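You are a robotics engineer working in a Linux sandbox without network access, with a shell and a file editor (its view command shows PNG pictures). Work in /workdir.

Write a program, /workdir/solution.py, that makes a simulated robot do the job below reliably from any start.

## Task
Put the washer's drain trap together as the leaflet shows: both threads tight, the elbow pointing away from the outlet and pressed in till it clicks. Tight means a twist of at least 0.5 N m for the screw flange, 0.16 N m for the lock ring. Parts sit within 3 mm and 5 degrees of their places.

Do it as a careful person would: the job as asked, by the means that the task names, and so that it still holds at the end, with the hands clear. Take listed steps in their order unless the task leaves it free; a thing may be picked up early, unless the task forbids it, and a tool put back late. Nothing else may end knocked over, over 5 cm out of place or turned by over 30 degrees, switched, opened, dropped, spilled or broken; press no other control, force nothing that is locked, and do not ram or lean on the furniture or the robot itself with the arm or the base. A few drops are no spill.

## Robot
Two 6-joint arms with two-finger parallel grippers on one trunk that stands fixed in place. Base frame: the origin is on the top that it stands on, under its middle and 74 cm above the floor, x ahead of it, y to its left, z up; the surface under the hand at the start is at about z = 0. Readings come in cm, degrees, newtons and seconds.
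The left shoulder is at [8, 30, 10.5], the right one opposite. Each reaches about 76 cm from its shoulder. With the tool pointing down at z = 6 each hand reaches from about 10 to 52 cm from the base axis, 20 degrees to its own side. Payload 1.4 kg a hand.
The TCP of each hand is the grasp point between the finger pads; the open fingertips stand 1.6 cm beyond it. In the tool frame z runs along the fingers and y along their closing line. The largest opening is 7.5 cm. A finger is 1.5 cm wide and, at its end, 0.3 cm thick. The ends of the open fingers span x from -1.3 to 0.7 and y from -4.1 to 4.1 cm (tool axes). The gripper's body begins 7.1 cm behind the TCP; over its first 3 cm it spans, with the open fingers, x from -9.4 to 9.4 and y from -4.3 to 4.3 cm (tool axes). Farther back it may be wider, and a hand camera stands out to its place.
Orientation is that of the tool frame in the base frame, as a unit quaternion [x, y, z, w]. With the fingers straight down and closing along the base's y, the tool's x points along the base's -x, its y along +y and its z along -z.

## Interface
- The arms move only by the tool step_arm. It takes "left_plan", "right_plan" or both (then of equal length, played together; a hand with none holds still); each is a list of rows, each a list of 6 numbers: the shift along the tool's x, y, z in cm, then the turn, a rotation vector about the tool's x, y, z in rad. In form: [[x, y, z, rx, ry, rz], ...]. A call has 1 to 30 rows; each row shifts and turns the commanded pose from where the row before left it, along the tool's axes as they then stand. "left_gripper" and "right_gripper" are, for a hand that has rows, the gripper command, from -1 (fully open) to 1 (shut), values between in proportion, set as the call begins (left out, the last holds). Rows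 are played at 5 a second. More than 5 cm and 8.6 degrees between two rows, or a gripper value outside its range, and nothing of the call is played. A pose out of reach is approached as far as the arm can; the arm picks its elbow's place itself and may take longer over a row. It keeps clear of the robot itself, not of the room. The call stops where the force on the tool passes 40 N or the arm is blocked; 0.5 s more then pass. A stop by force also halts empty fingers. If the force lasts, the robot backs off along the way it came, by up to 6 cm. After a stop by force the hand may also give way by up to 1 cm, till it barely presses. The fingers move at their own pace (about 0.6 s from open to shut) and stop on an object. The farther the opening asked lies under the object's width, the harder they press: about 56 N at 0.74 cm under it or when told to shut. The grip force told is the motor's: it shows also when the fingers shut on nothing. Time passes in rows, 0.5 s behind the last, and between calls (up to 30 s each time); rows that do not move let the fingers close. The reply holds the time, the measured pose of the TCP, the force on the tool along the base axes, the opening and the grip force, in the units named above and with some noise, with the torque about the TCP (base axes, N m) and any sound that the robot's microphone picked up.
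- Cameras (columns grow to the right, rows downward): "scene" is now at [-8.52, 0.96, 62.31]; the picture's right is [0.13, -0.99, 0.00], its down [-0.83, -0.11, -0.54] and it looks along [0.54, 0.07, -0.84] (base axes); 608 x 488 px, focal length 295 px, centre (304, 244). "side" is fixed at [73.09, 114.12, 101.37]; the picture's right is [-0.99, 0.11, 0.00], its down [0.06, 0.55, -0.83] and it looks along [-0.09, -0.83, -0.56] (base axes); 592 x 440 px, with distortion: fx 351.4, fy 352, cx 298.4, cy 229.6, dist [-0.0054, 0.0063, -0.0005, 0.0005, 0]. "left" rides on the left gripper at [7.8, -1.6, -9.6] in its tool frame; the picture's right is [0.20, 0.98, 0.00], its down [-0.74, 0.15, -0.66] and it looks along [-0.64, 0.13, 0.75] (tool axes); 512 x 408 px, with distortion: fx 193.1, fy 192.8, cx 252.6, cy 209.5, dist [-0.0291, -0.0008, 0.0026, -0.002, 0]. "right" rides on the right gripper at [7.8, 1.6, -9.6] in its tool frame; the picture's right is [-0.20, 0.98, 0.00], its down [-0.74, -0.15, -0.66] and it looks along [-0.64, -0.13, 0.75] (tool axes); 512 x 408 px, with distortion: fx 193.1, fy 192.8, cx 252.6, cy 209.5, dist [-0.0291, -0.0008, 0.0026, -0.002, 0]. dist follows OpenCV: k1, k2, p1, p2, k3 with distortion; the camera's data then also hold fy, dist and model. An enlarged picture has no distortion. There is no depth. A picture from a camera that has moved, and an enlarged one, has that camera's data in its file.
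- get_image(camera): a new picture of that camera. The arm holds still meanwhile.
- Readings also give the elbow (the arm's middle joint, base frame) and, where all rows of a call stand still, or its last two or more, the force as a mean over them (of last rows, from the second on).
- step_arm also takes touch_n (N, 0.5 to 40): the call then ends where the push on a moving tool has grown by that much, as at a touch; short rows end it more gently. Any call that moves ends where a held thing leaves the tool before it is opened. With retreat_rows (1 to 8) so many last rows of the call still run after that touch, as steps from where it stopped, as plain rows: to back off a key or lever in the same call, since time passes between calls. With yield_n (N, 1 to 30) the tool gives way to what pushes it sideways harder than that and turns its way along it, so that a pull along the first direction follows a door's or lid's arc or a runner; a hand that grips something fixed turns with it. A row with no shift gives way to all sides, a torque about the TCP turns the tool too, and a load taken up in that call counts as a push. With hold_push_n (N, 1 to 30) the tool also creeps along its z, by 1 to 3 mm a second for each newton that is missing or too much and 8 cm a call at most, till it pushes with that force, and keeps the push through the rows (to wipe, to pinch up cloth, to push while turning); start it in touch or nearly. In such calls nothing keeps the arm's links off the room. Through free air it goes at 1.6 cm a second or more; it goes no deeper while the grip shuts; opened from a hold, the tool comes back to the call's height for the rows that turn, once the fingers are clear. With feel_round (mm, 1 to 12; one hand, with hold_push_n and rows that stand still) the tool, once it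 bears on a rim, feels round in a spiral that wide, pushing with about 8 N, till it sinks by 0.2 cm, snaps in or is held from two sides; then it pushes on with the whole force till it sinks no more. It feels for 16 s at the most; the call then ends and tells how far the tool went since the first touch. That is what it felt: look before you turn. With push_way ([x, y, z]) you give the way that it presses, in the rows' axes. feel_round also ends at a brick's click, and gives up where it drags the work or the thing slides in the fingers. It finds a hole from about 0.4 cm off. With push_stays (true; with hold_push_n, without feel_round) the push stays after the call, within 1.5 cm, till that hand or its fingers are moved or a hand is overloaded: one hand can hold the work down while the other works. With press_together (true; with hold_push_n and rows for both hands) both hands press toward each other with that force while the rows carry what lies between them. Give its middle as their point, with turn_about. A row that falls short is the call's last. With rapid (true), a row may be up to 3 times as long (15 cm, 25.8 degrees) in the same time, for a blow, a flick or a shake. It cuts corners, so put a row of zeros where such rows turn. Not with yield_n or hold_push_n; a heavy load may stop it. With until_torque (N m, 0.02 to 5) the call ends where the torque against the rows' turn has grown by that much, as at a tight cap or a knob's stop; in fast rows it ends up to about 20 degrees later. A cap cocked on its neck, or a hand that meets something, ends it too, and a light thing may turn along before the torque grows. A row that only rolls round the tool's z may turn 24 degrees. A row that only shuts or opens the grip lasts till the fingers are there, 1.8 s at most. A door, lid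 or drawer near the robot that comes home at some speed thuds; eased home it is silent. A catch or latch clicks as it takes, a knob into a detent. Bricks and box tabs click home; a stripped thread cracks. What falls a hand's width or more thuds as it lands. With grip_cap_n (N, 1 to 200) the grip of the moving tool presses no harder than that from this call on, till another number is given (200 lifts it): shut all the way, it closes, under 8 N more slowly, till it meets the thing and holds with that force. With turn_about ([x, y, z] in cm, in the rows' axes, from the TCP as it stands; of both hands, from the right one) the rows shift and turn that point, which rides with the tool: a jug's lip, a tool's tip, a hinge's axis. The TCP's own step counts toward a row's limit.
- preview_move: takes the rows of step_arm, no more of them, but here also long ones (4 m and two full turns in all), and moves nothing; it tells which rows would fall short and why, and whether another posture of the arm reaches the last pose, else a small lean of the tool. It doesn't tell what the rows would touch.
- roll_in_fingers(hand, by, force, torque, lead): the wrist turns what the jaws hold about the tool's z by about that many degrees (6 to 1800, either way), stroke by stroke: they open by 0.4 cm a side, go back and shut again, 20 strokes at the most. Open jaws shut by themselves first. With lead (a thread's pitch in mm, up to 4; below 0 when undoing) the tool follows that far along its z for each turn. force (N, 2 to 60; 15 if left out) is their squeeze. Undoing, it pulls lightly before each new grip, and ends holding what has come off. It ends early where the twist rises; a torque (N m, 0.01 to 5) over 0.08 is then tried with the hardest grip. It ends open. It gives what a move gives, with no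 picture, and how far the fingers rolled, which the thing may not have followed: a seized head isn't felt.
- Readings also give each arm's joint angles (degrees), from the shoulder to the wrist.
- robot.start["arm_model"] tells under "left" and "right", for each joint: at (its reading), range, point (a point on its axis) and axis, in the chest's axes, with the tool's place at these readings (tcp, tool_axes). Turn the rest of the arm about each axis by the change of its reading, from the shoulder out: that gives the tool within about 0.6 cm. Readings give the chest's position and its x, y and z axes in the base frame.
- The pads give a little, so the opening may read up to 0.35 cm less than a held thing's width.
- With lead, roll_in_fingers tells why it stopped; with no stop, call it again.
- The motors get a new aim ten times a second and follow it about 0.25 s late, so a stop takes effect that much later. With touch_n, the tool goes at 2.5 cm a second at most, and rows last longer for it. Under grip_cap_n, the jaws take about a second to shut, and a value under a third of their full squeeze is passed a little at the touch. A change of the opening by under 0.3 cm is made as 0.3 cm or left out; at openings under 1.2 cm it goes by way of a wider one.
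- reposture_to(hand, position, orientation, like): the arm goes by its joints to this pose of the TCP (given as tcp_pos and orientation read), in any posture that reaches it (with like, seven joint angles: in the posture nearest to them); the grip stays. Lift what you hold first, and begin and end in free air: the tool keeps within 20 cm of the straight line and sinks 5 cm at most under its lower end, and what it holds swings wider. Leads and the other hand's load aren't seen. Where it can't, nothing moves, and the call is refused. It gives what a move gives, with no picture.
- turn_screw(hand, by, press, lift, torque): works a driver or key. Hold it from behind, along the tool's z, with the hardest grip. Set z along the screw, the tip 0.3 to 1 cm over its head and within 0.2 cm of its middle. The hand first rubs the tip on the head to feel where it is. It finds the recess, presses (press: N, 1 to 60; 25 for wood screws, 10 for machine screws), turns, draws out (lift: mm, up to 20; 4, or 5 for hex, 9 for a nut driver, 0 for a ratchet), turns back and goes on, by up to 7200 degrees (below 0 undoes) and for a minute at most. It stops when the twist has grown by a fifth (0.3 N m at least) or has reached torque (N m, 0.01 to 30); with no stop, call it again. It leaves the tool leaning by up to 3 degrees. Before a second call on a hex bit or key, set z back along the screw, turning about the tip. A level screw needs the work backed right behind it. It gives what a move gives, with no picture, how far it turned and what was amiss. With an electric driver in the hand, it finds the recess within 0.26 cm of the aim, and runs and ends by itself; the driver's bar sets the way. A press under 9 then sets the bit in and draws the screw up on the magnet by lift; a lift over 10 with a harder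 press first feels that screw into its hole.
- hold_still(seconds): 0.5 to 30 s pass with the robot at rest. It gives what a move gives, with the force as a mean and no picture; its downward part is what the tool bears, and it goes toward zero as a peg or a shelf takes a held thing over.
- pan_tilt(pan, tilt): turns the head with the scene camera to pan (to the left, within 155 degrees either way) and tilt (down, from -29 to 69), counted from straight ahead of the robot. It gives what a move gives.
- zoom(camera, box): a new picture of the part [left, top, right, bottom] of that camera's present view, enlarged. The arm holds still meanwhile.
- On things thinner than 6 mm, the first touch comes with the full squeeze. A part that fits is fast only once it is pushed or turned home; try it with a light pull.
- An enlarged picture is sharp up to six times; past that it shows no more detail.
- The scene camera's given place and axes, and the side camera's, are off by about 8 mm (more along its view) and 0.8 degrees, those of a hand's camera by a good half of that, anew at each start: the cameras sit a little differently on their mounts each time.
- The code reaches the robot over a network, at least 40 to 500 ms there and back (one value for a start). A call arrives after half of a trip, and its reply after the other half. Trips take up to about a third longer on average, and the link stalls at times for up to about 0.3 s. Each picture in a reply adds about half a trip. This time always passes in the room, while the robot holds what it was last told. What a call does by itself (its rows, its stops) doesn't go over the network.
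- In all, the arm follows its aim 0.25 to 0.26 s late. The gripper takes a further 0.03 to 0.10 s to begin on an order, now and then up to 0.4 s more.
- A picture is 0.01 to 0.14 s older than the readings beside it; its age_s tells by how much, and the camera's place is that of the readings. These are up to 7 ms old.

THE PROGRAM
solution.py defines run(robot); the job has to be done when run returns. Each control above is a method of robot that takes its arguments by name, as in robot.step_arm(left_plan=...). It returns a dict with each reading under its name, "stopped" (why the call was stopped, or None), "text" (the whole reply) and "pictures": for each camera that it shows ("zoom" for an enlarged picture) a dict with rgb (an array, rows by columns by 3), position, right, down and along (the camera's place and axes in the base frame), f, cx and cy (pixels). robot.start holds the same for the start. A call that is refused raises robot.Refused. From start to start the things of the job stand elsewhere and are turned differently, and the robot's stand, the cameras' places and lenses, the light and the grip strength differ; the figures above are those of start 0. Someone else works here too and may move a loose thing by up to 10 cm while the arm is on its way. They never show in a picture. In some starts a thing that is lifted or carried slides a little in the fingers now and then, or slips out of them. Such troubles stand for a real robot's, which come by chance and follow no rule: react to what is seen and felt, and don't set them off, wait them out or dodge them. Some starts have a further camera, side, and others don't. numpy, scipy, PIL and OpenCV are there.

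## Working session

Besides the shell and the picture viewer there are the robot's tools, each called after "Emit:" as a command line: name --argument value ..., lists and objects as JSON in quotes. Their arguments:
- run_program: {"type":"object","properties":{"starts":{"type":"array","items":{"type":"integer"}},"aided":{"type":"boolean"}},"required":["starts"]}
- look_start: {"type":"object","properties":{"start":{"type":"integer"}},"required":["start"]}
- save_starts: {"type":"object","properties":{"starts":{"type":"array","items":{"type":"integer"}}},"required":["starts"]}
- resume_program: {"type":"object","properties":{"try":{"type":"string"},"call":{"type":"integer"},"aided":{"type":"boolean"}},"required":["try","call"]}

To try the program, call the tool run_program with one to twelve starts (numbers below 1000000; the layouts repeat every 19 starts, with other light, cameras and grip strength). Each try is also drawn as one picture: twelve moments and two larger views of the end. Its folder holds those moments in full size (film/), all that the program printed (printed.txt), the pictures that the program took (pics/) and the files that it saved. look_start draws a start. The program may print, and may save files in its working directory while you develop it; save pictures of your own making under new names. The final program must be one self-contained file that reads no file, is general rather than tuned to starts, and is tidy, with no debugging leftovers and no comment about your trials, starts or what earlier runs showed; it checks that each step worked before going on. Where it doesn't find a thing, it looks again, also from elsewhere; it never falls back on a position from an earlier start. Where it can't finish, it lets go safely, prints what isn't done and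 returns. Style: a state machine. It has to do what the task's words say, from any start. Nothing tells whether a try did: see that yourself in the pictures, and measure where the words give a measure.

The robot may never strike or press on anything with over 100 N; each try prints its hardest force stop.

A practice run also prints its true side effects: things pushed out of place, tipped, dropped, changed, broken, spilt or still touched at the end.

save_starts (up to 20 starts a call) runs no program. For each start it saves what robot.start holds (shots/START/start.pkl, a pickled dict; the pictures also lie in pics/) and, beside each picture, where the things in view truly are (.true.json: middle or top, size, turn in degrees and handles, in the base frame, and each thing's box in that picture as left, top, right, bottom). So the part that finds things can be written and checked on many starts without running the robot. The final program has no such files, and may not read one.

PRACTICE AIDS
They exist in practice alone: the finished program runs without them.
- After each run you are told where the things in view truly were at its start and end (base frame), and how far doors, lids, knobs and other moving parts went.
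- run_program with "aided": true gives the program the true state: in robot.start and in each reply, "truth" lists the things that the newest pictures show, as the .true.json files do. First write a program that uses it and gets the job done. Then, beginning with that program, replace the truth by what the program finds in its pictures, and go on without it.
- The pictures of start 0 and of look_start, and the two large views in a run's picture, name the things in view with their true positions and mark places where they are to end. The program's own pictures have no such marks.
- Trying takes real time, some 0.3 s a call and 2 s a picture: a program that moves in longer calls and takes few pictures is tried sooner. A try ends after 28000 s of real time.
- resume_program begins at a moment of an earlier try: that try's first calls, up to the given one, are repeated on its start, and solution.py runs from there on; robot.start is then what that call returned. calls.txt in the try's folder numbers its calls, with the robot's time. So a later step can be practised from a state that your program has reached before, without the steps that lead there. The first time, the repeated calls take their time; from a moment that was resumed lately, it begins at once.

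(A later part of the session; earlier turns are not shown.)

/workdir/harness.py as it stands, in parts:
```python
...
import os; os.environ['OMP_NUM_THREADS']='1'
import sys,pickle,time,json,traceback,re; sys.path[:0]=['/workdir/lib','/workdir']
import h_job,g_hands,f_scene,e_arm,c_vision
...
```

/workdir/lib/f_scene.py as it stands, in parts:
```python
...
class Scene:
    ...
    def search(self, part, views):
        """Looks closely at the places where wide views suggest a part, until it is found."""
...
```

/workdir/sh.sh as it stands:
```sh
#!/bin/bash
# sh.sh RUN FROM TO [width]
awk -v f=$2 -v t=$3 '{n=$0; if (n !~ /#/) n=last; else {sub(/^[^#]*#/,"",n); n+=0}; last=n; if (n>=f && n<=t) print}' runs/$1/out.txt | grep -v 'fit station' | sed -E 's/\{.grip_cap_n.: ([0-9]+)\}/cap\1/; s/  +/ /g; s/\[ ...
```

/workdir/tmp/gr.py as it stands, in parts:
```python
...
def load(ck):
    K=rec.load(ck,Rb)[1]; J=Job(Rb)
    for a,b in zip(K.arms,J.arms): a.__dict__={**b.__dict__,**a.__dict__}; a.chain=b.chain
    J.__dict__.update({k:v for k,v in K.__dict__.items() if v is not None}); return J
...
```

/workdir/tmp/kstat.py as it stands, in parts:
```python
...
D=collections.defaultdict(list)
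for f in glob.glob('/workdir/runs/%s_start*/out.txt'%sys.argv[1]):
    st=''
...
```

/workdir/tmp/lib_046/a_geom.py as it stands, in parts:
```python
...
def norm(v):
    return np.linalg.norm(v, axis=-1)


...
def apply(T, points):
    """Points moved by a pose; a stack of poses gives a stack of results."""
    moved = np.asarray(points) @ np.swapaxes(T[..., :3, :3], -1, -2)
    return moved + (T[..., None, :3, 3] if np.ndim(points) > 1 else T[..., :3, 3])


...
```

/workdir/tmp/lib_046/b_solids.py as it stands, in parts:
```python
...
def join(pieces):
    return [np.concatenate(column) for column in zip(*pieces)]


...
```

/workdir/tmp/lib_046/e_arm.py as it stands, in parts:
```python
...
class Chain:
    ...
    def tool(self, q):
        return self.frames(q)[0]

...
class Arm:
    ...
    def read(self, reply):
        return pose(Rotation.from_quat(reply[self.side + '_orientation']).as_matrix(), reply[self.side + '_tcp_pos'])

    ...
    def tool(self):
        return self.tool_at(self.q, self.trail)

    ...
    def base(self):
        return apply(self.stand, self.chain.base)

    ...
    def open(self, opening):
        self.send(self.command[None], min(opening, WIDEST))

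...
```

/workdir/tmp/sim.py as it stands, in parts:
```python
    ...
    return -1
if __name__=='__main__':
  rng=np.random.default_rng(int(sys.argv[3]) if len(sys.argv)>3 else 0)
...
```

```bash
cd /workdir && cat > tmp/fr.py <<'E'
import sys,glob,pickle; sys.path[:0]=['/workdir/lib','/workdir']
from h_job import *
np.set_printoptions(suppress=True,linewidth=200,precision=2)
def rows(f):
    D=pickle.load(open(f,'rb')); out={}
    for side in ('left','right'):
        d=[x for x in D if x[0]==side]; ch=d[0][5]
        q=np.array([x[1] for x in d]); pull=np.array([x[2] for x in d]); n=np.array([x[4] for x in d])
        reach=norm(apply(ch.tool(q),-10*Z)[:,:2]-ch.base[:2])-ch.shoulder
        fr=np.tile(FRICTION,(len(q),1)); fr[:,1]*=np.maximum(reach/30,.3)
        out[side]=q,pull,n,fr,ch
    return out
if __name__=='__main__':
  for f in sorted(glob.glob('runs/046_*/data.pkl')):
    for side,(q,pull,n,fr,ch) in rows(f).items():
        dq=np.diff(q,axis=0); r=(pull/fr)[1:]*np.sign(dq); ok=np.abs(dq)>2*DEG
        print(f[14:16],side[0],' '.join('%.2f/%.2f(%.2f)'%(np.median(r[ok[:,j]&(dq[:,j]>0),j]),np.median(r[ok[:,j]&(dq[:,j]<0),j]),np.subtract(*np.percentile(r[ok[:,j],j],[75,25]))) for j in range(6)))
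E
python tmp/fr.py
```

```text
74 l 0.00/1.65(1.72) 1.01/0.67(0.48) 1.29/1.55(1.01) 1.36/1.32(0.97) 1.56/1.51(1.10) 2.45/2.75(1.62)
74 r 1.36/0.80(1.56) 0.86/1.17(0.73) 1.56/0.76(1.01) 1.09/1.63(0.98) 2.09/1.36(1.45) 2.36/1.62(1.60)
75 l 1.39/0.85(1.46) 0.83/0.58(1.02) 1.25/0.86(1.62) 1.43/1.13(1.08) 1.81/1.61(1.03) 3.08/2.49(1.66)
75 r 1.36/0.81(1.84) 0.90/1.02(1.00) 1.73/0.80(1.37) 0.96/1.47(0.95) 1.57/1.40(1.36) 2.66/2.19(2.23)
76 l 1.55/1.48(1.16) 0.97/1.06(0.63) 1.41/0.99(0.65) 1.18/1.32(0.53) 1.47/1.53(1.01) 2.94/3.21(1.92)
76 r 0.72/0.93(0.80) 0.79/1.28(0.92) 1.47/0.87(0.99) 1.18/1.48(0.84) 1.72/1.99(1.17) 2.44/3.00(1.73)
77 l 1.13/1.24(0.79) 0.86/0.93(0.75) 1.46/0.95(0.93) 1.36/1.45(0.81) 2.09/1.79(0.73) 2.55/2.62(1.57)
77 r 0.67/1.35(1.02) 1.05/0.84(0.46) 1.40/1.49(0.59) 1.56/1.39(0.65) 1.79/2.09(0.86) 2.15/2.49(1.92)
78 l 0.69/0.77(1.14) 1.06/0.77(0.69) 1.69/0.37(1.70) 0.88/1.63(1.01) 1.78/1.80(0.87) 2.22/2.52(1.86)
78 r 0.71/1.29(1.54) 0.85/1.17(0.59) 1.67/0.90(0.91) 1.23/1.79(0.85) 1.63/2.04(1.31) 1.49/2.49(1.76)
79 l 1.39/1.31(0.97) 0.95/0.83(0.95) 1.55/1.04(0.66) 1.14/1.06(0.64) 1.81/1.56(1.15) 2.36/2.56(1.64)
79 r 1.39/1.09(1.02) 0.85/0.99(0.71) 1.61/0.69(1.33) 1.09/1.67(1.02) 1.75/1.34(0.96) 3.12/2.41(1.72)
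80 l 1.12/1.06(1.01) 0.73/1.05(0.81) 1.99/0.64(1.39) 1.05/1.53(0.94) 1.66/1.94(1.11) 2.79/2.68(1.77)
80 r 0.62/0.67(1.08) 0.96/1.12(0.64) 1.46/1.03(0.76) 1.07/1.27(0.63) 1.51/1.48(0.77) 2.23/2.72(2.06)
81 l 0.98/1.56(1.06) 0.81/0.93(0.89) 1.59/1.21(0.63) 1.26/1.16(0.66) 1.46/1.80(0.90) 3.06/2.91(1.63)
81 r 1.23/1.12(1.05) 1.31/0.69(0.73) 1.23/1.42(0.68) 1.19/1.12(0.83) 2.01/1.88(1.05) 3.25/2.50(1.88)
82 l 0.37/2.06(1.90) 0.89/0.81(0.78) 1.49/1.06(1.07) 1.38/1.12(0.88) 1.96/1.54(1.58) 2.48/3.20(1.74)
82 r 0.89/0.86(1.67) 0.65/1.27(1.08) 1.59/0.91(0.97) 1.37/1.21(0.73) 1.65/1.84(0.89) 2.27/2.35(2.32)
83 l 1.20/1.06(0.61) 0.93/0.99(0.58) 1.74/0.69(1.25) 1.24/1.43(0.81) 1.91/2.13(0.99) 1.65/2.67(1.85)
83 r 1.07/0.64(1.34) 0.96/0.87(0.98) 1.46/1.32(0.78) 1.52/1.30(0.76) 1.44/1.67(1.12) 2.12/2.32(2.02)
84 l 1.12/1.50(1.18) 0.85/1.05(0.70) 1.60/1.03(0.95) 1.27/1.43(0.86) 2.67/1.91(1.48) 2.61/2.47(1.62)
84 r 1.02/1.45(1.21) 0.84/0.97(1.27) 1.42/0.96(0.92) 0.94/1.27(0.81) 1.50/1.68(1.07) 2.49/3.00(2.19)
85 l 1.55/1.32(1.45) 0.59/1.27(0.92) 1.75/0.69(1.11) 1.29/1.06(0.78) 2.19/1.89(0.96) 2.67/2.43(1.76)
85 r 0.31/0.78(0.85) 1.26/0.79(0.75) 1.26/1.30(0.88) 1.44/1.57(0.77) 2.00/1.73(0.81) 3.13/2.54(2.12)
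```

```bash
cd /workdir && cat > ins.sh <<'E'
#!/bin/bash
# ins.sh RUN FROM TO : compact view of an insertion
./sh.sh $1 $2 $3 250 | grep -E "fit|==|PRINT| n[2-9]| n[1-9][0-9]" | sed -E 's/ k[0-9.]+ e-?[0-9]+ sh[0-9.]+//; s/ c\[[^]]*\]//; s/ w[0-9.]+ g[0-9]+//; s/ M\[[^]]*\]//; s/ cpu.*//; s/ y-?[0-9.]+$//' | cut -c1-110
E
chmod +x ins.sh; ./ins.sh 046_start83 655 722; echo; ./ins.sh 046_start83 793 830
```

```text
 #655 fit elbow v2 s0.50 (0.12 -0.17 18.91 t0.3@-70 y170) TRUE [-1.9 0.2 21.9] t0
== #655 elbow align
 #656 r n5 tool(-2.03 -0.45 21.77 t86.2@84 y-6) F[-1.2 0.5 2.6] 
 #657 r n5 tool(-2.28 -0.49 22.05 t86.1@84 y-7) F[-1.1 1.4 3.2] 
 #658 r n5 tool(-2.43 -0.47 21.69 t85.8@84 y-7) F[0.1 0.9 2. ] 
 #659 r n5 tool(-2.58 -0.43 21.88 t86.0@84 y-6) F[-0.6 -0.2 2.7] 
 #661 fit elbow v2 s0.53 (-0.25 0.14 17.61 t0.1@-130 y170) TRUE [-2.3 0.5 20.6] t1
 #662 r n5 tool(-2.56 -0.40 22.07 t85.7@84 y-7) F[-0.5 1.2 2.7] 
 #663 r n5 tool(-2.45 -0.38 22.14 t85.7@84 y-7) F[0. 0.8 2.5] 
 #664 r n5 tool(-2.37 -0.50 22.04 t85.9@84 y-7) F[-1.1 1.2 3.2] 
 #666 fit elbow v2 s0.53 (0.06 -0.07 17.65 t0.3@-113 y170) TRUE [-1.9 0.3 20.6] t1
== #666 elbow insert
 #667 r n4 tool(-2.35 -0.50 21.37 t85.3@84 y-8) F[-1.2 0.3 3.3] 
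 #669 fit elbow v2 s0.53 (0.16 -0.05 17.00 t1.3@-151 y170) TRUE [-1.9 0.3 20. ] t1
 #674 r n9 tool(-1.96 -0.41 21.54 t85.6@84 y-8) F[-3.3 -2.8 1.5] 
 #676 fit elbow v2 s0.54 (0.57 0.11 17.21 t0.9@-146 y170) TRUE [-1.5 0.5 20.2] t1
 #681 r n9 tool(-2.26 -0.42 21.31 t85.8@85 y-7) F[-4.6 -1.6 0.9] 
 #683 fit elbow v2 s0.53 (0.28 0.09 17.08 t1.3@-166 y170) TRUE [-1.8 0.4 20. ] t1
 #688 r n9 tool(-2.04 -0.43 21.36 t85.3@84 y-8) F[-3.8 -1. 0.2] 
 #690 fit elbow v2 s0.54 (0.54 0.10 17.18 t1.8@-154 y170) TRUE [-1.5 0.4 20.1] t1
 #691 r n2 tool(-1.80 -0.32 22.87 t84.7@84 y-8) F[-1.3 0.1 -4.5] 
PRINT Setback: the elbow caught on its way in.
== #691 elbow align
 #692 r n5 tool(-2.35 -0.49 22.00 t86.2@84 y-6) F[-0.4 0. 3.2] 
 #693 r n5 tool(-2.34 -0.58 21.89 t86.1@84 y-7) F[0. 1. 4.1] 
 #694 r n5 tool(-2.42 -0.48 21.99 t86.1@84 y-7) F[-1. 0.6 2.6] 
 #696 fit elbow v2 s0.54 (-0.08 0.05 17.65 t0.2@-160 y170) TRUE [-2.1 0.4 20.6] t1
== #696 elbow insert
 #697 r n4 tool(-2.49 -0.51 21.34 t85.5@84 y-8) F[-0.8 0.3 4. ] 
 #699 fit elbow v2 s0.53 (-0.06 0.04 16.99 t1.3@-153 y170) TRUE [-2.1 0.4 19.9] t1
 #704 r n9 tool(-1.81 -0.65 21.53 t85.4@83 y-8) F[-4.2 -2.3 0.7] 
 #706 fit elbow v2 s0.54 (0.74 -0.13 17.21 t1.3@-151 y169) TRUE [-1.3 0.2 20.1] t1
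 #711 r n9 tool(-2.35 -0.40 21.37 t85.8@84 y-7) F[-4.9 -1.7 1.2] 
 #713 fit elbow v2 s0.55 (0.23 0.09 17.05 t1.1@-170 y170) TRUE [-1.8 0.4 20. ] t1
 #718 r n9 tool(-2.32 -0.39 21.31 t85.6@85 y-7) F[-4.9 -2.2 1.4] 
 #720 fit elbow v2 s0.52 (0.18 0.11 16.99 t1.1@-155 y170) TRUE [-1.9 0.4 19.9] t1
 #721 r n3 tool(-2.00 -0.39 22.74 t85.3@84 y-7) F[-1.4 0.4 -3.9] 
PRINT Setback: the elbow caught on its way in.
== #721 elbow align
 #722 r n5 tool(-2.41 -0.39 21.93 t86.0@84 y-6) F[-0.6 1.1 2.1] 

 #793 r n2 tool(-1.76 -0.56 23.04 t84.3@84 y-8) F[0.1 0.8 -4.1] 
PRINT Setback: the elbow caught on its way in.
== #793 elbow align
 #794 r n5 tool(-2.42 -0.46 22.20 t85.6@84 y-6) F[-0.4 0. 3. ] 
 #796 fit elbow v2 s0.51 (-0.12 0.01 17.81 t0.4@174 y170) TRUE [-2.1 0.4 20.8] t1
 #797 r n5 tool(-2.36 -0.43 22.00 t85.6@84 y-6) F[-1. 1. 2.8] 
 #799 fit elbow v2 s0.51 (0.01 0.01 17.70 t0.3@-162 y170) TRUE [-2. 0.4 20.7] t1
== #799 elbow insert
 #800 r n5 tool(-2.40 -0.45 20.93 t85.5@84 y-6) F[-0.7 0.3 2.3] 
 #802 fit elbow v2 s0.51 (-0.01 -0.05 16.59 t0.3@178 y170) TRUE [-2. 0.3 19.6] t1
 #803 r n2 tool(-2.21 -0.34 20.15 t85.8@84 y-6) F[-1.8 -1.6 2.3] 
 #805 fit elbow v2 s0.51 (0.11 0.07 15.73 t0.9@-3 y170) TRUE [-1.8 0.5 18.8] t1
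== #805 elbow let_go
== #807 elbow withdraw
 #808 r n8 tool(-6.16 -2.94 20.58 t85.0@85 y-6) F[2.5 2.9 -0.7] 
== #808 elbow check
 #810 fit elbow v2 s0.49 (-0.03 -0.02 15.35 t0.2@44 y170) TRUE [-2. 0.4 18.4] t0
== #810 elbow point
 #811 l n12 tool(-12.22 34.33 29.48 t134.3@22 y17) F[1. -1.9 -3.2] 
 #814 r n6 tool(2.20 -13.26 27.30 t79.4@54 y-12) F[-0.3 -0.2 -2.7] 
 #815 r n21 tool(-1.70 3.45 33.93 t125.5@25 y51) F[-3. -4.7 -6.1] 
 #816 r n5 tool(-0.73 0.43 23.80 t133.5@-9 y-8) F[-1.2 -3.5 -1.6] 
 #817 r n2 tool(-0.73 0.29 22.85 t132.8@-10 y-10) F[3.8 6.7 3.6] 
 #819 r n3 tool(-0.73 0.32 21.80 t132.9@-10 y-11) F[1.7 6.4 3.1] 
 #821 r n4 tool(-0.58 0.18 20.56 t133.0@-10 y-10) F[2.1 6.7 2.7] 
 #830 r n4 open0.0 cap40 tool(-0.87 0.14 20.02 t133.4@-11 y-12) F[0.2 3.6 1.8] 
```

```bash
cd /workdir && cat > tmp/st.py <<'E'
import re,glob,sys,collections
for f in sorted(sum((glob.glob('/workdir/runs/%s_start*/out.txt'%r) for r in sys.argv[1:]),[])):
    out=[];st='';cur=None;kind=''
    for l in open(f):
        if l.startswith('=='):
            part,new=l.split()[2:4]
            if st=='insert' and cur and ('W' in cur or new!='let_go'): print(f[14:17]+f[-11:-8],cur,'->',new)
            st=new; cur='%s %s'%(part,last) if st=='insert' else None
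        m=re.search(r'fit [a-z ]+ v\d s[\d.]+ .*?\((\S+) (\S+) (\S+) t([\d.]+)',l)
        if m and 'station' not in l:
            last='%.2f/%.2f'%(float(m[3]),(float(m[1])**2+float(m[2])**2)**.5)
            if cur: cur+=' '+kind+last
        m=re.search(r'#\d+ [lr] n(\d+) ',l)
        if m: kind='W' if m[1]=='9' and 'touch' not in l else ''
E
python tmp/st.py 040 046 | cut -c1-160
```

```text
040t22 flange 10.65/0.11 9.88/0.16 9.88/0.16 W9.60/0.06 W9.60/0.06 -> let_go
040t22 basket 14.96/0.10 13.99/0.23 13.97/0.25 W13.92/0.20 W13.61/0.25 W12.91/0.15 -> let_go
040t22 elbow 17.44/0.08 16.96/0.11 W15.77/0.11 -> let_go
040t23 bush 16.95/0.07 16.13/0.04 16.12/0.04 W15.63/0.06 W15.63/0.06 -> let_go
040t24 pipe 14.39/0.07 13.52/0.12 W12.48/0.06 W12.49/0.08 8.91/0.08 8.92/0.14 W6.04/0.10 W6.04/0.09 -> let_go
040t24 elbow 17.64/0.06 17.02/0.15 W15.89/0.04 -> let_go
040t27 flange 10.47/0.24 9.95/0.15 9.94/0.18 W9.66/0.07 W9.65/0.07 -> let_go
040t27 basket 15.12/0.13 14.05/0.16 13.93/0.11 W13.95/0.25 W13.66/0.18 W12.97/0.16 -> let_go
040t27 bush 16.94/0.07 16.20/0.13 W16.09/0.04 W15.52/0.03 -> let_go
040t27 elbow 17.81/0.05 17.02/0.06 16.83/0.11 W17.12/0.66 W17.20/0.47 W16.98/0.32 W17.21/0.57 -> align
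040t27 elbow 17.70/0.07 16.96/0.06 W16.94/0.17 W17.05/0.20 W17.19/0.45 -> align
040t27 elbow 17.62/0.08 16.94/0.07 W16.22/0.10 W16.18/0.11 15.52/0.05 15.50/0.06 -> let_go
040t30 pipe 14.44/0.15 13.64/0.09 13.64/0.08 W13.19/0.20 W13.19/0.23 12.36/0.12 12.35/0.08 8.73/0.13 8.72/0.06 W5.93/0.12 -> let_go
040t30 bush 16.89/0.09 16.03/0.04 16.02/0.04 W15.46/0.03 W15.46/0.03 -> let_go
040t30 elbow 17.69/0.08 16.52/0.06 16.25/0.15 W15.78/0.11 -> let_go
040t31 cup 10.56/0.16 9.46/0.13 9.26/0.34 W9.17/0.53 W8.84/0.29 W8.43/0.30 5.20/0.29 3.72/0.28 -> let_go
040t31 basket 15.08/0.10 14.06/0.08 13.98/0.25 W13.96/0.29 W13.93/0.17 W13.97/0.26 -> align
040t31 basket 15.00/0.10 13.98/0.21 13.77/0.14 W13.86/0.15 W13.58/0.14 W13.30/0.17 -> align
040t31 basket 15.07/0.08 14.01/0.09 13.71/0.14 W13.59/0.14 W13.30/0.12 W12.99/0.13 -> let_go
040t31 lockring 15.22/0.04 14.17/0.04 14.17/0.03 13.89/0.22 13.89/0.23 W13.57/0.07 W13.57/0.07 -> let_go
040t31 elbow 17.84/0.08 16.91/0.04 W17.02/0.19 W16.91/0.17 W16.98/0.14 -> align
040t31 elbow 17.86/0.04 16.63/0.06 16.46/0.05 W16.64/0.21 W16.95/0.17 W17.13/0.40 -> align
040t31 elbow 17.84/0.11 16.89/0.09 W17.02/0.18 W17.05/0.24 W17.06/0.26 -> align
040t31 elbow 17.76/0.09 17.02/0.09 W16.98/0.18 W17.13/0.32 W16.99/0.17 -> align
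040t32 bush 16.84/0.12 16.12/0.07 16.12/0.07 W15.51/0.08 W15.52/0.09 -> let_go
040t32 elbow 17.98/0.11 16.41/0.03 16.24/0.14 W15.50/0.07 -> let_go
040t34 flange 10.13/0.09 9.75/0.01 9.75/0.01 W9.60/0.02 W9.60/0.02 -> let_go
040t34 basket 15.02/0.00 13.93/0.02 13.72/0.09 W14.03/0.16 W14.03/0.17 W13.92/0.14 -> align
040t34 basket 15.19/0.06 13.78/0.04 13.69/0.10 W13.45/0.16 W13.37/0.12 W13.12/0.13 -> align
040t34 elbow 17.53/0.09 16.95/0.05 W16.09/0.03 -> let_go
040t35 basket 15.24/0.04 13.96/0.14 13.73/0.04 W13.14/0.13 12.39/0.17 -> let_go
040t35 bush 16.86/0.03 16.04/0.05 16.04/0.06 W16.35/0.58 W16.35/0.59 W16.45/0.50 W16.45/0.51 W16.32/0.44 W16.31/0.46 -> align
040t35 bush 16.99/0.09 16.15/0.08 16.15/0.06 W16.34/0.53 W16.34/0.53 W16.63/0.34 W16.63/0.34 W16.61/0.50 -> align
040t35 bush 17.32/0.12 16.14/0.09 16.14/0.09 W16.35/0.48 W16.36/0.48 W16.36/0.57 W16.36/0.57 W16.47/0.25 W16.47/0.24 -> align
040t36 pipe 14.41/0.09 13.23/0.06 12.49/0.10 8.71/0.04 W6.04/0.15 -> let_go
040t36 basket 15.05/0.01 13.92/0.11 13.57/0.02 W12.91/0.03 -> let_go
040t36 elbow 17.70/0.09 16.97/0.18 W17.01/0.22 W15.93/0.18 -> let_go
046t74 pipe 14.50/0.13 13.27/0.03 13.27/0.06 12.49/0.15 12.49/0.07 8.77/0.12 8.76/0.04 W6.11/0.09 W6.11/0.07 -> let_go
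046t74 basket 15.02/0.17 14.05/0.27 13.78/0.13 W13.35/0.15 13.11/0.15 W12.96/0.17 -> let_go
046t74 lockring 15.17/0.04 14.17/0.06 14.17/0.06 13.86/0.11 13.87/0.14 W13.64/0.04 W13.64/0.05 -> let_go
046t74 elbow 17.80/0.04 16.49/0.12 15.92/0.18 15.86/0.19 W15.70/0.22 -> let_go
046t75 basket 15.18/0.07 13.91/0.05 13.61/0.13 W13.25/0.14 W12.86/0.17 -> let_go
046t75 elbow 17.97/0.05 17.05/0.16 W17.02/0.10 W16.49/0.06 -> recover
046t75 elbow 17.82/0.07 16.89/0.05 W16.04/0.03 -> let_go
046t76 basket 14.98/0.13 14.02/0.15 13.65/0.09 W13.02/0.14 -> let_go
046t76 elbow 17.76/0.07 16.88/0.06 W16.49/0.14 16.46/0.19 W16.14/0.12 W15.86/0.22 -> let_go
046t77 lockring 15.18/0.09 14.21/0.15 14.22/0.14 13.97/0.15 13.98/0.14 W13.64/0.06 W13.65/0.07 -> let_go
046t78 pipe 14.31/0.04 13.23/0.06 13.22/0.06 12.35/0.23 12.34/0.15 8.66/0.26 8.65/0.22 W6.31/0.15 W6.31/0.11 -> let_go
046t78 basket 15.20/0.05 13.96/0.12 13.99/0.14 W14.31/0.21 W14.64/0.21 W15.02/0.06 -> align
046t78 basket 15.06/0.10 13.84/0.04 13.04/0.06 W13.36/0.13 W13.96/0.14 W13.99/0.11 -> align
046t78 basket 14.89/0.06 13.94/0.07 14.09/0.20 W14.48/0.14 W14.71/0.08 W14.89/0.27 -> align
046t78 basket 15.11/0.03 13.90/0.13 13.81/0.08 W13.73/0.07 W13.99/0.21 W14.07/0.21 -> align
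046t78 basket 15.16/0.01 14.00/0.03 13.84/0.14 W14.11/0.21 W14.32/0.33 W14.53/0.13 -> set_down
046t78 basket 15.06/0.02 14.07/0.12 13.75/0.04 W13.07/0.11 -> let_go
046t78 lockring 15.29/0.11 14.06/0.15 14.06/0.15 13.88/0.12 13.88/0.12 W13.56/0.05 W13.56/0.07 -> let_go
046t78 bush 16.98/0.11 15.96/0.12 15.96/0.13 15.83/0.04 15.83/0.03 W15.59/0.05 W15.58/0.04 -> let_go
046t79 cup 10.35/0.20 9.72/0.29 9.72/0.30 W9.05/0.19 W9.05/0.19 5.13/0.27 5.13/0.28 3.65/0.15 3.65/0.15 -> let_go
046t79 basket 15.16/0.04 14.05/0.13 13.91/0.18 W13.65/0.09 W13.10/0.05 -> let_go
046t79 elbow 17.70/0.11 17.00/0.16 W17.15/0.34 W17.18/0.40 W17.11/0.34 -> align
046t79 elbow 17.74/0.09 16.53/0.08 16.34/0.15 W16.24/0.12 W15.96/0.15 -> let_go
046t80 pipe 14.30/0.08 13.29/0.06 12.49/0.06 8.85/0.10 W6.05/0.07 -> let_go
046t80 elbow 17.81/0.09 16.41/0.13 16.19/0.13 W15.49/0.07 -> let_go
046t81 pipe 14.48/0.10 13.56/0.05 W12.87/0.15 9.10/0.10 5.87/0.12 -> let_go
046t81 bush 16.88/0.07 16.09/0.06 16.09/0.07 W15.47/0.04 -> let_go
046t81 elbow 17.83/0.13 16.94/0.25 W15.76/0.04 -> let_go
046t82 cup 10.42/0.09 9.67/0.13 9.68/0.12 W9.25/0.25 W9.24/0.25 5.54/0.03 5.54/0.03 3.66/0.10 3.66/0.12 -> let_go
046t82 pipe 14.42/0.06 13.29/0.02 13.30/0.02 12.49/0.06 12.49/0.08 8.71/0.08 8.71/0.05 W6.17/0.16 -> let_go
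046t82 bush 16.97/0.06 15.85/0.09 15.84/0.09 W15.39/0.08 -> let_go
046t82 elbow 17.60/0.08 16.51/0.01 15.95/0.21 15.96/0.29 W16.00/0.23 -> let_go
046t83 pipe 14.41/0.08 13.22/0.11 12.88/0.12 W12.09/0.04 8.39/0.17 5.91/0.04 -> let_go
046t83 basket 15.17/0.13 14.01/0.12 13.78/0.19 W13.97/0.24 W14.44/0.67 W14.14/0.36 -> align
046t83 lockring 14.93/0.02 14.10/0.09 14.10/0.09 13.95/0.21 13.95/0.21 W13.85/0.18 -> let_go
046t83 bush 17.02/0.09 16.14/0.06 W16.10/0.04 W15.48/0.03 -> let_go
046t83 elbow 17.65/0.09 17.00/0.17 W17.21/0.58 W17.08/0.29 W17.18/0.55 -> align
046t83 elbow 17.65/0.09 16.99/0.07 W17.21/0.75 W17.05/0.25 W16.99/0.21 -> align
046t83 elbow 17.99/0.06 16.96/0.08 W17.06/0.29 W17.05/0.24 W17.19/0.62 -> align
046t83 elbow 17.75/0.11 16.58/0.07 16.28/0.17 W16.65/0.28 W16.93/0.21 W17.19/0.60 -> align
046t84 pipe 14.19/0.08 13.66/0.13 W12.87/0.24 9.27/0.19 6.21/0.14 -> let_go
046t84 basket 14.89/0.15 14.15/0.31 14.02/0.32 W13.73/0.18 W13.47/0.19 W13.92/0.22 -> align
046t84 basket 15.10/0.21 14.08/0.33 14.03/0.32 W14.15/0.33 W13.97/0.26 W14.02/0.28 -> align
046t84 lockring 15.42/0.11 13.90/0.14 13.96/0.20 13.96/0.20 W14.01/0.15 W14.01/0.16 W13.95/0.15 W13.92/0.20 -> align
046t85 cup 10.63/0.06 9.52/0.11 9.29/0.11 W8.77/0.13 5.00/0.09 3.66/0.06 3.66/0.06 -> let_go
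046t85 basket 15.06/0.08 14.02/0.21 14.01/0.29 W13.21/0.20 12.43/0.08 -> let_go
```

```bash
cd /workdir && for s in 74 75 76 77 78 79 80 81 82 83 84 85; do echo -n "$s: "; awk '/^== .* elbow press/{p=1} p&&/fit elbow/{match($0,/ y-?[0-9]+\) c/); a=substr($0,RSTART+2,RLENGTH-5); match($0,/y-?[0-9.]+$/); printf "%s(%s) ", a, substr($0,RSTART+1)} p&&/heard/{printf "SNAP "} p&&/^==/{printf "[%s] ",$4}' runs/046_start$s/out.txt; echo; done; ./sh.sh 046_start75 745 770 170 | sed -E 's/ k[0-9.]+ e-?[0-9]+ sh[0-9.]+//; s/ c\[[^]]*\]//'
```

```text
74: [press] -87(-87.0) -88(-89.0) -89(-89.0) SNAP [leave_elbow] [withdraw] [check] -88(-88.0) [next_part] [finish] 
75: [press] -89(-89.0) SNAP [leave_elbow] [withdraw] [check] -88(-87.0) [next_part] [finish] 
76: [press] -90(-90.0) SNAP [leave_elbow] [withdraw] [check] -88(-88.0) [next_part] [finish] 
77: [press] -89(-89.0) SNAP [leave_elbow] [withdraw] [check] -89(-89.0) [next_part] [finish] 
78: [press] -90(-90.0) SNAP [leave_elbow] [withdraw] [check] -90(-90.0) [next_part] [finish] 
79: [press] -91(-90.0) SNAP [leave_elbow] [withdraw] [check] -90(-90.0) [next_part] [finish] 
80: [press] -92(-91.0) -90(-90.0) SNAP [leave_elbow] [withdraw] [check] -89(-90.0) [next_part] [finish] 
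81: [press] -90(-90.0) SNAP [leave_elbow] [withdraw] [check] -90(-90.0) [next_part] [finish] 
82: [press] -91(-91.0) -90(-90.0) SNAP [leave_elbow] [withdraw] [check] -89(-90.0) [next_part] [finish] 
83: [press] -89(-89.0) SNAP [leave_elbow] [withdraw] [check] -88(-88.0) [next_part] [finish] 
84: [press] -90(-90.0) SNAP [leave_elbow] [withdraw] [check] -90(-90.0) [next_part] [finish] 
85: [press] -90(-90.0) SNAP [leave_elbow] [withdraw] [check] -90(-90.0) [next_part] [finish] 
 #745 r n1 tool(-1.03 -0.06 21.26 t148.0@-6 y-6) w4.78 g0 F[-0.1 -0.8 -2.2] M[-0.02 0.02 -0.06] 
 #746 r n1 tool(-1.00 -0.00 21.35 t147.8@-6 y-5) w4.78 g0 F[-0.6 -1.6 -3. ] M[0. 0.04 -0.05] 
 #747 r n3 tool(-0.84 0.10 20.55 t147.5@-5 y-5) w4.78 g0 F[3.3 2.6 3.2] M[0.01 0.06 0.03] 
 #748 r n1 tool(-1.10 -0.14 19.85 t148.3@-7 y-8) w4.78 g0 F[2.5 2.9 2.2] M[0.03 0.06 0. ] 
 #749 r n1 tool(-1.10 -0.16 19.84 t148.1@-7 y-8) w4.78 g0 F[-0.3 -0.2 -0.5] M[0.01 0.04 0.03] 
 #750 r n1 tool(-0.98 -0.07 19.85 t147.9@-6 y-7) w4.78 g0 F[1.4 2.6 1.8] M[-0.03 0.06 -0.01] 
 #751 r n4 open0.0 cap40 tool(-0.92 -0.01 19.88 t147.8@-6 y-7) w2.99 g35 F[-0.3 1.3 -0.1] M[-0.01 0.04 -0.03] 
 #753 r n33 tool(0.17 -1.34 20.21 t147.5@90 y89) w2.99 g35 F[-6.9 0.3 -5.4] M[0.02 -0.05 -0.05] 
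== #753 elbow press cpu136 wall2374 t1300
 #754 l n12 tool(-1.08 11.76 28.28 t133.1@-85 y175) w7.50 g0 F[-4. 1.5 -3.5] M[0.1 0. 0.02] 
 #756 fit elbow v2 s0.45 (-0.03 -0.18 15.57 t0.7@133 y-89) TRUE [0. -2.3 18.7] t1 y-89.0
 #757 r n3 tool(0.27 -1.27 20.01 t147.1@92 y90) w2.99 g35 F[-1.9 2.1 2.7] M[-0.13 -0.06 -0.05] 
 #758 r n3 tool(0.28 -1.27 20.07 t147.1@92 y90) w2.99 g34 F[-0.7 2.8 9. ] M[-0.12 0.06 -0.08] 
 #759 r n3 tool(0.24 -1.27 20.03 t147.1@92 y91) w2.99 g34 F[-2.1 1.6 10.1] M[-0.06 0.05 -0.08] 
 #760 r n3 tool(0.27 -1.18 19.96 t146.9@92 y91) w3.01 g35 F[-0.3 2.5 15.5] M[-0.07 0.13 -0.05] heard: snap
 #761 r n3 tool(0.26 -1.22 19.86 t147.1@93 y92) w3.01 g36 F[-3.4 1.1 8.7] M[0.05 0.07 -0.03] 
 #762 r n3 tool(0.32 -1.22 19.83 t147.2@93 y92) w3.01 g35 F[-3. 0.4 3.5] M[0.05 0.02 -0.05] 
 #763 r n3 tool(0.26 -1.21 19.73 t147.1@93 y92) w3.01 g36 F[-2. 0. -2.6] M[0.01 0.03 -0.09] 
== #763 elbow leave_elbow cpu137 wall2439 t1314
 #764 r n1 tool(0.29 -1.18 19.72 t147.1@93 y92) w3.01 g36 F[-3.4 0.6 -5.8] M[-0.01 0.01 -0.1 ] 
 #765 r n1 open4.8 tool(0.29 -1.17 19.72 t147.1@93 y92) w4.81 g0 F[-0.2 -0.3 -1.1] M[0.05 -0.01 -0.01] 
== #765 elbow withdraw cpu137 wall2448 t1316
 #766 r n8 tool(0.69 -6.48 20.72 t147.4@92 y90) w4.81 g0 F[4.2 1.4 3.5] M[-0.05 -0.06 -0.05] 
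== #766 elbow check cpu137 wall2450 t1319
 #768 fit elbow v2 s0.52 (-0.03 -0.02 15.25 t0.7@10 y-88) TRUE [0.1 -2.2 18.2] t0 y-87.0
== #768 elbow next_part cpu138 wall2453 t1319
== #768 end finish cpu138 wall2453 t1319
 #769 l n12 tool(-12.30 43.19 29.15 t136.1@18 y15) w7.50 g0 F[0.1 -1.2 2.7] M[-0.04 -0.09 -0.02] 
 #770 r n17 tool(-12.97 -29.13 30.62 t131.9@-21 y-23) w4.81 g0 F[0.9 0.6 3.7] M[-0.01 0.1 0.06] 
PRINT The drain trap is put together.
REPORT cup 0.14 t0/0; gasket 0.14 t0/0; flange 0.10 t0/0; pipe 0.05 t0/0; basket 0.10 t0/0; lock ring 0.10 t0/0; bush 0.11 t0/0; elbow 0.07 t0/0 cpu138
```

```bash
cd /workdir && n=$(grep -B3 "no way to take" runs/046_start74/out.txt | grep -oE '#[0-9]+' | head -1 | tr -d '#'); ./ins.sh 046_start74 $((n-8)) $((n+14)); grep -E "preview" runs/046_start74/out.txt | tail -4; echo; n=$(grep -B1 "did not get round" runs/046_start85/out.txt | grep -oE '#[0-9]+' | head -1 | tr -d '#'); ./sh.sh 046_start85 $((n-16)) $((n+2)) 130; echo; n=$(grep -B1 "cannot get there" runs/046_start79/out.txt | grep -oE '#[0-9]+' | head -1 | tr -d '#'); ./sh.sh 046_start79 $((n-6)) $((n+1)) 330
```

```text
 #675 l n4 open0.0 cap40 tool(-0.81 0.83 19.47 t108.3@-34 y-34) F[-1. 0.6 0.5] 
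 #676 l n18 tool(-1.04 -0.28 19.63 t108.7@19 y20) F[-0.2 7.1 0.1] 
== #676 elbow leave_elbow
== #678 elbow withdraw
 #679 l n8 tool(-1.21 -0.16 24.75 t108.6@19 y18) F[0.7 7.4 -3.5] 
== #679 elbow check
 #680 r n20 tool(1.54 -14.99 29.15 t128.7@63 y21) F[-2.9 -0.5 -3.3] right hand out of reach, approached as far
 #682 fit elbow v2 s0.35 (0.02 0.02 15.35 t0.2@-85 y-161) TRUE [-1.9 -0.6 18.4] t0
 #682 fit elbow v2 s0.35 (0.01 0.04 15.35 t0.5@-79 y-161) TRUE [-1.9 -0.6 18.4] t0
== #682 elbow point
 #683 l n22 tool(-4.86 -6.88 24.53 t99.1@12 y-3) F[0.9 6.1 -2.8] left hand out of reach, approached as far as 
PRINT Setback: no way to take the elbow.
== #685 elbow recover
 #689 l n6 tool(-1.46 -0.30 24.50 t108.5@19 y18) F[0.8 2.7 -2.3] left hand out of reach, approached as far as 
== #689 elbow check
 #691 fit elbow v2 s0.34 (0.00 0.04 15.36 t0.2@-162 y-161) TRUE [-1.9 -0.6 18.4] t0
 #691 fit elbow v2 s0.34 (0.00 0.07 15.39 t0.9@-102 y-161) TRUE [-1.9 -0.6 18.4] t0
== #691 elbow point
 #693 l n22 tool(-13.16 39.56 29.86 t134.0@22 y24) F[-0.3 -1.6 3.2] 
 #696 r n14 tool(-1.11 0.41 29.83 t145.1@24 y23) F[-3.6 -4.5 -6.2] 
  #572 preview right q[ 78.  11. 104.  37.  -0.  -3.] True
  #608 preview right q[ 49.  -9. 122.  58.  10.  66.] True
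  #667 preview left q[-54.  -8. 115.   1. -19. -10.] True
  #695 preview right q[46.  9. 70. 70. 14. 22.] True

 #712 r n1 tool(-1.56 -0.12 21.31 t134.3@-1 y-4) w4.81 g0 F[1.6 5.4 2.1] M[-0.08 0.08 0.05] 
 #714 r n1 tool(-1.50 -0.05 20.70 t133.7@0 y-1) w4.81 g0 F[1.3 8.2 3.3] M[-0.04 0.06 -0.01] 
 #715 r n1 tool(-1.21 0.05 20.85 t133.3@0 y-0) w4.81 g0 F[0.2 2.5 -0.1] M[-0.06 0.05 -0.03] 
 #716 r n1 tool(-1.14 0.13 21.10 t133.1@1 y1) w4.81 g0 F[1.5 3.8 0.6] M[-0.03 0.04 -0.06] 
 #717 r n1 tool(-1.13 0.18 21.73 t132.5@2 y3) w4.81 g0 F[1.4 6.4 3.6] M[0.04 0.05 0.01] 
 #718 r n1 tool(-1.11 0.11 21.77 t132.5@2 y3) w4.81 g0 F[0.9 3.4 3.1] M[0.03 -0.01 -0.01] 
 #719 r n1 tool(-1.14 0.02 21.48 t132.7@1 y2) w4.81 g0 F[-0.5 0. 1.9] M[0.07 0.01 -0.03] 
 #720 r n4 tool(-1.13 -0.01 19.65 t133.2@0 y-1) w4.81 g0 F[-0.2 1.4 2.2] M[-0.06 -0.04 -0.08] 
 #721 r n1 tool(-1.09 0.12 19.66 t133.2@0 y-1) w4.81 g0 F[0.1 -0.5 -0.5] M[-0.01 0.03 -0.04] 
 #722 r n1 tool(-1.10 0.10 19.64 t133.2@0 y-1) w4.81 g0 F[0.1 0.5 0.1] M[0.02 -0.02 -0.02] 
 #723 r n1 tool(-1.13 0.09 19.62 t133.2@0 y-0) w4.81 g0 F[-0.5 -2.1 -2.5] M[0.03 -0.01 0.01] 
 #724 r n1 tool(-1.13 0.09 19.60 t133.2@0 y-1) w4.81 g0 F[-0.5 -2.9 -3.4] M[0.09 -0.01 0.01] 
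 #725 r n1 tool(-1.05 0.26 20.07 t132.9@1 y1) w4.81 g0 F[-1.7 -2.5 -3.8] M[0.08 -0.02 -0.03] 
 #726 r n1 tool(-1.23 -0.07 19.37 t133.6@-0 y-2) w4.81 g0 F[2. 3.5 1.9] M[0.11 -0.01 -0.03] 
 #727 r n1 tool(-1.23 -0.10 19.32 t133.6@-0 y-2) w4.81 g0 F[0.1 0.3 -1.9] M[0.06 -0.02 -0.04] 
 #728 r n1 tool(-1.26 -0.14 19.32 t133.6@-0 y-2) w4.81 g0 F[-1.1 -0.6 -2.6] M[-0.02 0.01 -0.06] 
PRINT Setback: the fingers did not get round the elbow.
 at seize:264 < point:329
== #728 elbow recover cpu129 wall1917 t1102
 #730 r n1 tool(-1.22 -0.12 19.41 t133.6@-0 y-2) w4.81 g0 F[0.2 -0.9 -1.4] M[0.03 0.01 0. ] 

 #431 l n30 tool(-18.05 26.58 12.01 t159.7@73 y37) w7.50 g0 F[0.8 -1.9 2.5] M[-0.03 -0.05 -0.06] 
 #432 fit lock ring v1 s0.59 k0.85 e54 sh1.00 (-16.37 27.85 0.81 t12.9@174 y-90) c[-16.74 27.89 2.47] TRUE [-16.8 27.8 2.3] t13 y161.0
 #433 l n7 tool(-16.86 27.25 5.85 t159.9@75 y39) w7.50 g0 F[1.4 -1.8 1.5] M[0.04 0.04 0.04] 
 #434 fit lock ring v1 s0.55 k0.70 e45 sh1.00 (-16.34 27.93 0.75 t12.7@176 y-90) c[-16.71 27.95 2.41] TRUE [-16.8 27.8 2.3] t13 y161.0
 #435 l n3 tool(-16.46 27.48 4.61 t159.6@74 y36) w7.50 g0 F[1.4 -0.6 1.7] M[-0.09 0.05 -0.02] 
 #436 l n1 tool(-16.40 27.54 4.53 t159.3@74 y36) w7.50 g0 F[0.4 1.3 2.5] M[-0.06 -0.04 -0.05] 
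 #437 l n1 tool(-16.42 27.56 4.47 t159.4@75 y37) w7.50 g0 F[0.7 0.9 1. ] M[-0.04 -0.07 -0.04] left hand out of reach, approached as far as the arm can: row 1 (row 1: the arm would meet the robot's body; short by 0.4 cm and 1.0 degrees)
PRINT Setback: the left arm cannot get there.
 at settle:265 < seize:260 < pick:118
== #437 lockring recover cpu126 wall1165 t689
```

```bash
cd /workdir && cat > tmp/slips.py <<'E'
import re,glob
for f in sorted(glob.glob('/workdir/runs/0[34]*_start*/out.txt')):
    if '/041_' in f: continue
    L=open(f).read().split('\n'); st=''
    for i,l in enumerate(L):
        if l.startswith('=='): st=' '.join(l.split()[2:4])
        if 'left the tool' in l:
            m=re.search(r'#(\d+) (\w) (n\d+).*tool\((\S+ \S+ \S+).*?w([\d.]+) g(\d+)',l)
            prev=[x for x in L[max(i-12,0):i] if re.search(r'#\d+ %s n'%m[2],x)][-1:]
            p=re.search(r'tool\((\S+ \S+ \S+)',prev[0])[1] if prev else ''
            print(f[14:17],f[-10:-8],st,m.groups(),'from',p)
        elif 'PRINT Setback' in l and re.search('not in the fingers|not seen in the fingers',l): print(f[14:17],f[-10:-8],st,l[15:])
E
python tmp/slips.py | cut -c1-150; grep -h "left the tool" runs/046_start84/out.txt | cut -c100-500
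```

```text
036 15 cup carry the cup is not seen in the fingers.
036 15 cup align the cup is not seen in the fingers.
036 t5 cup carry the cup is not in the fingers.
036 t5 cup carry the cup is not seen in the fingers.
036 t5 cup insert the cup is not seen in the fingers.
036 t5 pipe insert the pipe is not seen in the fingers.
036 t5 pipe align the pipe is not seen in the fingers.
036 t5 pipe carry the pipe is not seen in the fingers.
036 t5 pipe align the pipe is not seen in the fingers.
036 t5 pipe align the pipe is not seen in the fingers.
036 t5 pipe carry the pipe is not seen in the fingers.
036 t5 pipe align the pipe is not seen in the fingers.
036 t5 pipe insert the pipe is not seen in the fingers.
036 t8 pipe carry the pipe is not seen in the fingers.
036 t8 pipe carry the pipe is not seen in the fingers.
036 t8 pipe carry the pipe is not seen in the fingers.
036 t8 pipe carry the pipe is not seen in the fingers.
036 t8 pipe carry the pipe is not seen in the fingers.
036 t8 pipe carry the pipe is not seen in the fingers.
036 t8 pipe carry the pipe is not seen in the fingers.
037 21 elbow pick the elbow is not in the fingers.
037 21 elbow carry ('739', 'r', 'n9', '-19.64 -9.51 17.27', '0.00', '17') from -22.11 -11.43 7.34
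037 27 flange carry ('468', 'r', 'n3', '-19.68 -2.10 11.01', '3.58', '0') from -21.84 -3.50 6.97
037 27 flange recover ('469', 'r', 'n1', '-19.70 -2.11 11.02', '1.46', '0') from -19.68 -2.10 11.01
037 27 flange carry the flange is not in the fingers.
037 28 pipe pick ('297', 'r', 'n6', '1.54 -25.71 14.16', '2.94', '0') from 1.45 -25.61 10.57
037 28 pipe carry the pipe is not in the fingers.
```

```bash
cd /workdir && python - <<'E'
import re,glob
for f in sorted(glob.glob('/workdir/runs/04[06]*_start*/out.txt')):
    L=open(f).read().split('\n'); st=''
    for i,l in enumerate(L):
        if l.startswith('=='): st=' '.join(l.split()[1:4])
        if 'lost what' in l or ('PRINT Setback' in l and re.search('not in the fingers|not seen in the fingers',l)):
            nxt=[x for x in L[i:i+6] if re.search(r'#\d+ \w n',x)][:1]
            prev=[x for x in L[max(i-8,0):i] if re.search(r'#\d+ \w n',x)][-1:]
            g=lambda x: re.search(r'tool\((\S+ \S+ \S+)',x[0])[1] if x else ''
            print(f[14:17],f[-10:-8],st,l[15:45],'| from',g(prev),'to',g(nxt))
E
grep -A14 "lost what" runs/046_start75/out.txt | grep -E "PRINT|==| n[0-9]" | cut -c1-140 | head -12; grep -B8 "lost what" runs/046_start75/out.txt | head -9 | cut -c1-160
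```

```text
040 32 #607 elbow pick the right hand lost what it he | from -18.73 -5.08 3.12 to -18.81 -5.13 6.56
040 47 #89 cup carry the right hand lost what it he | from 5.25 -10.30 19.02 to 4.88 -9.91 18.84
046 75 #263 flange screw the right hand lost what it he | from 1.66 -1.62 13.36 to 2.11 -2.47 13.70
046 75 #301 pipe pick the right hand lost what it he | from 9.21 -18.57 10.74 to 9.02 -18.60 14.22
046 81 #261 flange screw the right hand lost what it he | from 0.33 -0.76 12.87 to -1.55 -3.63 12.91
046 81 #566 elbow pick the right hand lost what it he | from -17.49 -9.15 3.66 to -17.55 -9.27 6.54
046 84 #221 flange carry the right hand lost what it he | from -17.68 -22.69 7.89 to -15.70 -19.68 10.62
PRINT Setback: the right hand lost what it held.
== #269 flange recover cpu71 wall815 t495
  #271 r n1  tool(2.11 -2.47 13.70 t146.7@-48 y-47) w0.00 g20 F[ 0.1 -0.1 -1.2] M[-0.02  0.    0.01] 
  #272 r n1 open1.0  tool(2.11 -2.47 13.71 t146.7@-48 y-47) w1.00 g0 F[-0.6  0.4 -1.1] M[-0.04 -0.01  0.  ] 
  #273 r n6  tool(3.71 -4.39 17.13 t146.4@-48 y-48) w1.00 g0 F[-7.1 -3.6 -3.8] M[ 0.01 -0.04 -0.06] 
== #273 flange check cpu71 wall823 t500
  #274 l n16  tool(4.35 13.24 20.12 t139.4@-98 y-118) w1.60 g0 F[-6.1  2.1 -4.5] M[ 0.04 -0.07  0.06] 
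== #276 flange reach_round cpu72 wall830 t504
  #277 l n16  tool(-12.18 43.34 29.22 t136.0@18 y18) w1.60 g0 F[ 0.3 -0.4  3. ] M[-0.03  0.07 -0.1 ] 
  #278 r n1 open7.1  tool(3.68 -4.46 17.10 t146.6@-49 y-50) w7.12 g0 F[-4.4 -2.8 -2.8] M[-0.06 -0.06 -0.05] 
PRINT Setback: the right hand lost what it held.
== #321 pipe recover cpu74 wall931 t578
  #261 r n54 {'until_torque': 0.75} tool(-0.61 0.67 12.95 t158.3@-46 y-48) w5.42 g34 F[-4.8 -5.8 -0.1] M[0.21 0.05 0.17] 
  #262 r n1  tool(-0.59 0.68 12.94 t158.3@-46 y-48) w5.42 g34 F[-0.8 -3.6 -0.2] M[0.2  0.04 0.09] 
  #263 r n1 open7.5  tool(-0.57 0.74 12.95 t158.3@-47 y-48) w7.50 g0 F[-3.  -2.9 -1.3] M[-0.01  0.03  0.06] 
== #263 flange screw cpu71 wall756 t470
  #264 r n13  tool(0.14 -0.07 12.83 t157.9@116 y117) w7.50 g0 F[-5.8 -3.3 -2.2] M[-0.06 -0.05 -0.06] 
  #265 r n1  tool(0.32 -0.30 12.82 t157.6@116 y117) w7.50 g0 F[-0.1  1.6  0.5] M[-0.02  0.03  0.03] 
  #266 r n4 open0.0 {'grip_cap_n': 40} tool(0.31 -0.34 12.83 t157.6@117 y117) w5.53 g35 F[-1.  -0.8  0.7] M[-0.27  0.34  0.11] 
  #268 r n54 {'until_torque': 0.75} tool(1.66 -1.62 13.36 t150.0@-46 y-45) w3.96 g27 F[-0.2 -9.2 -0.9] M[ 0.18 -0.11  0.27] 
PRINT Setback: the right hand lost what it held.
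```

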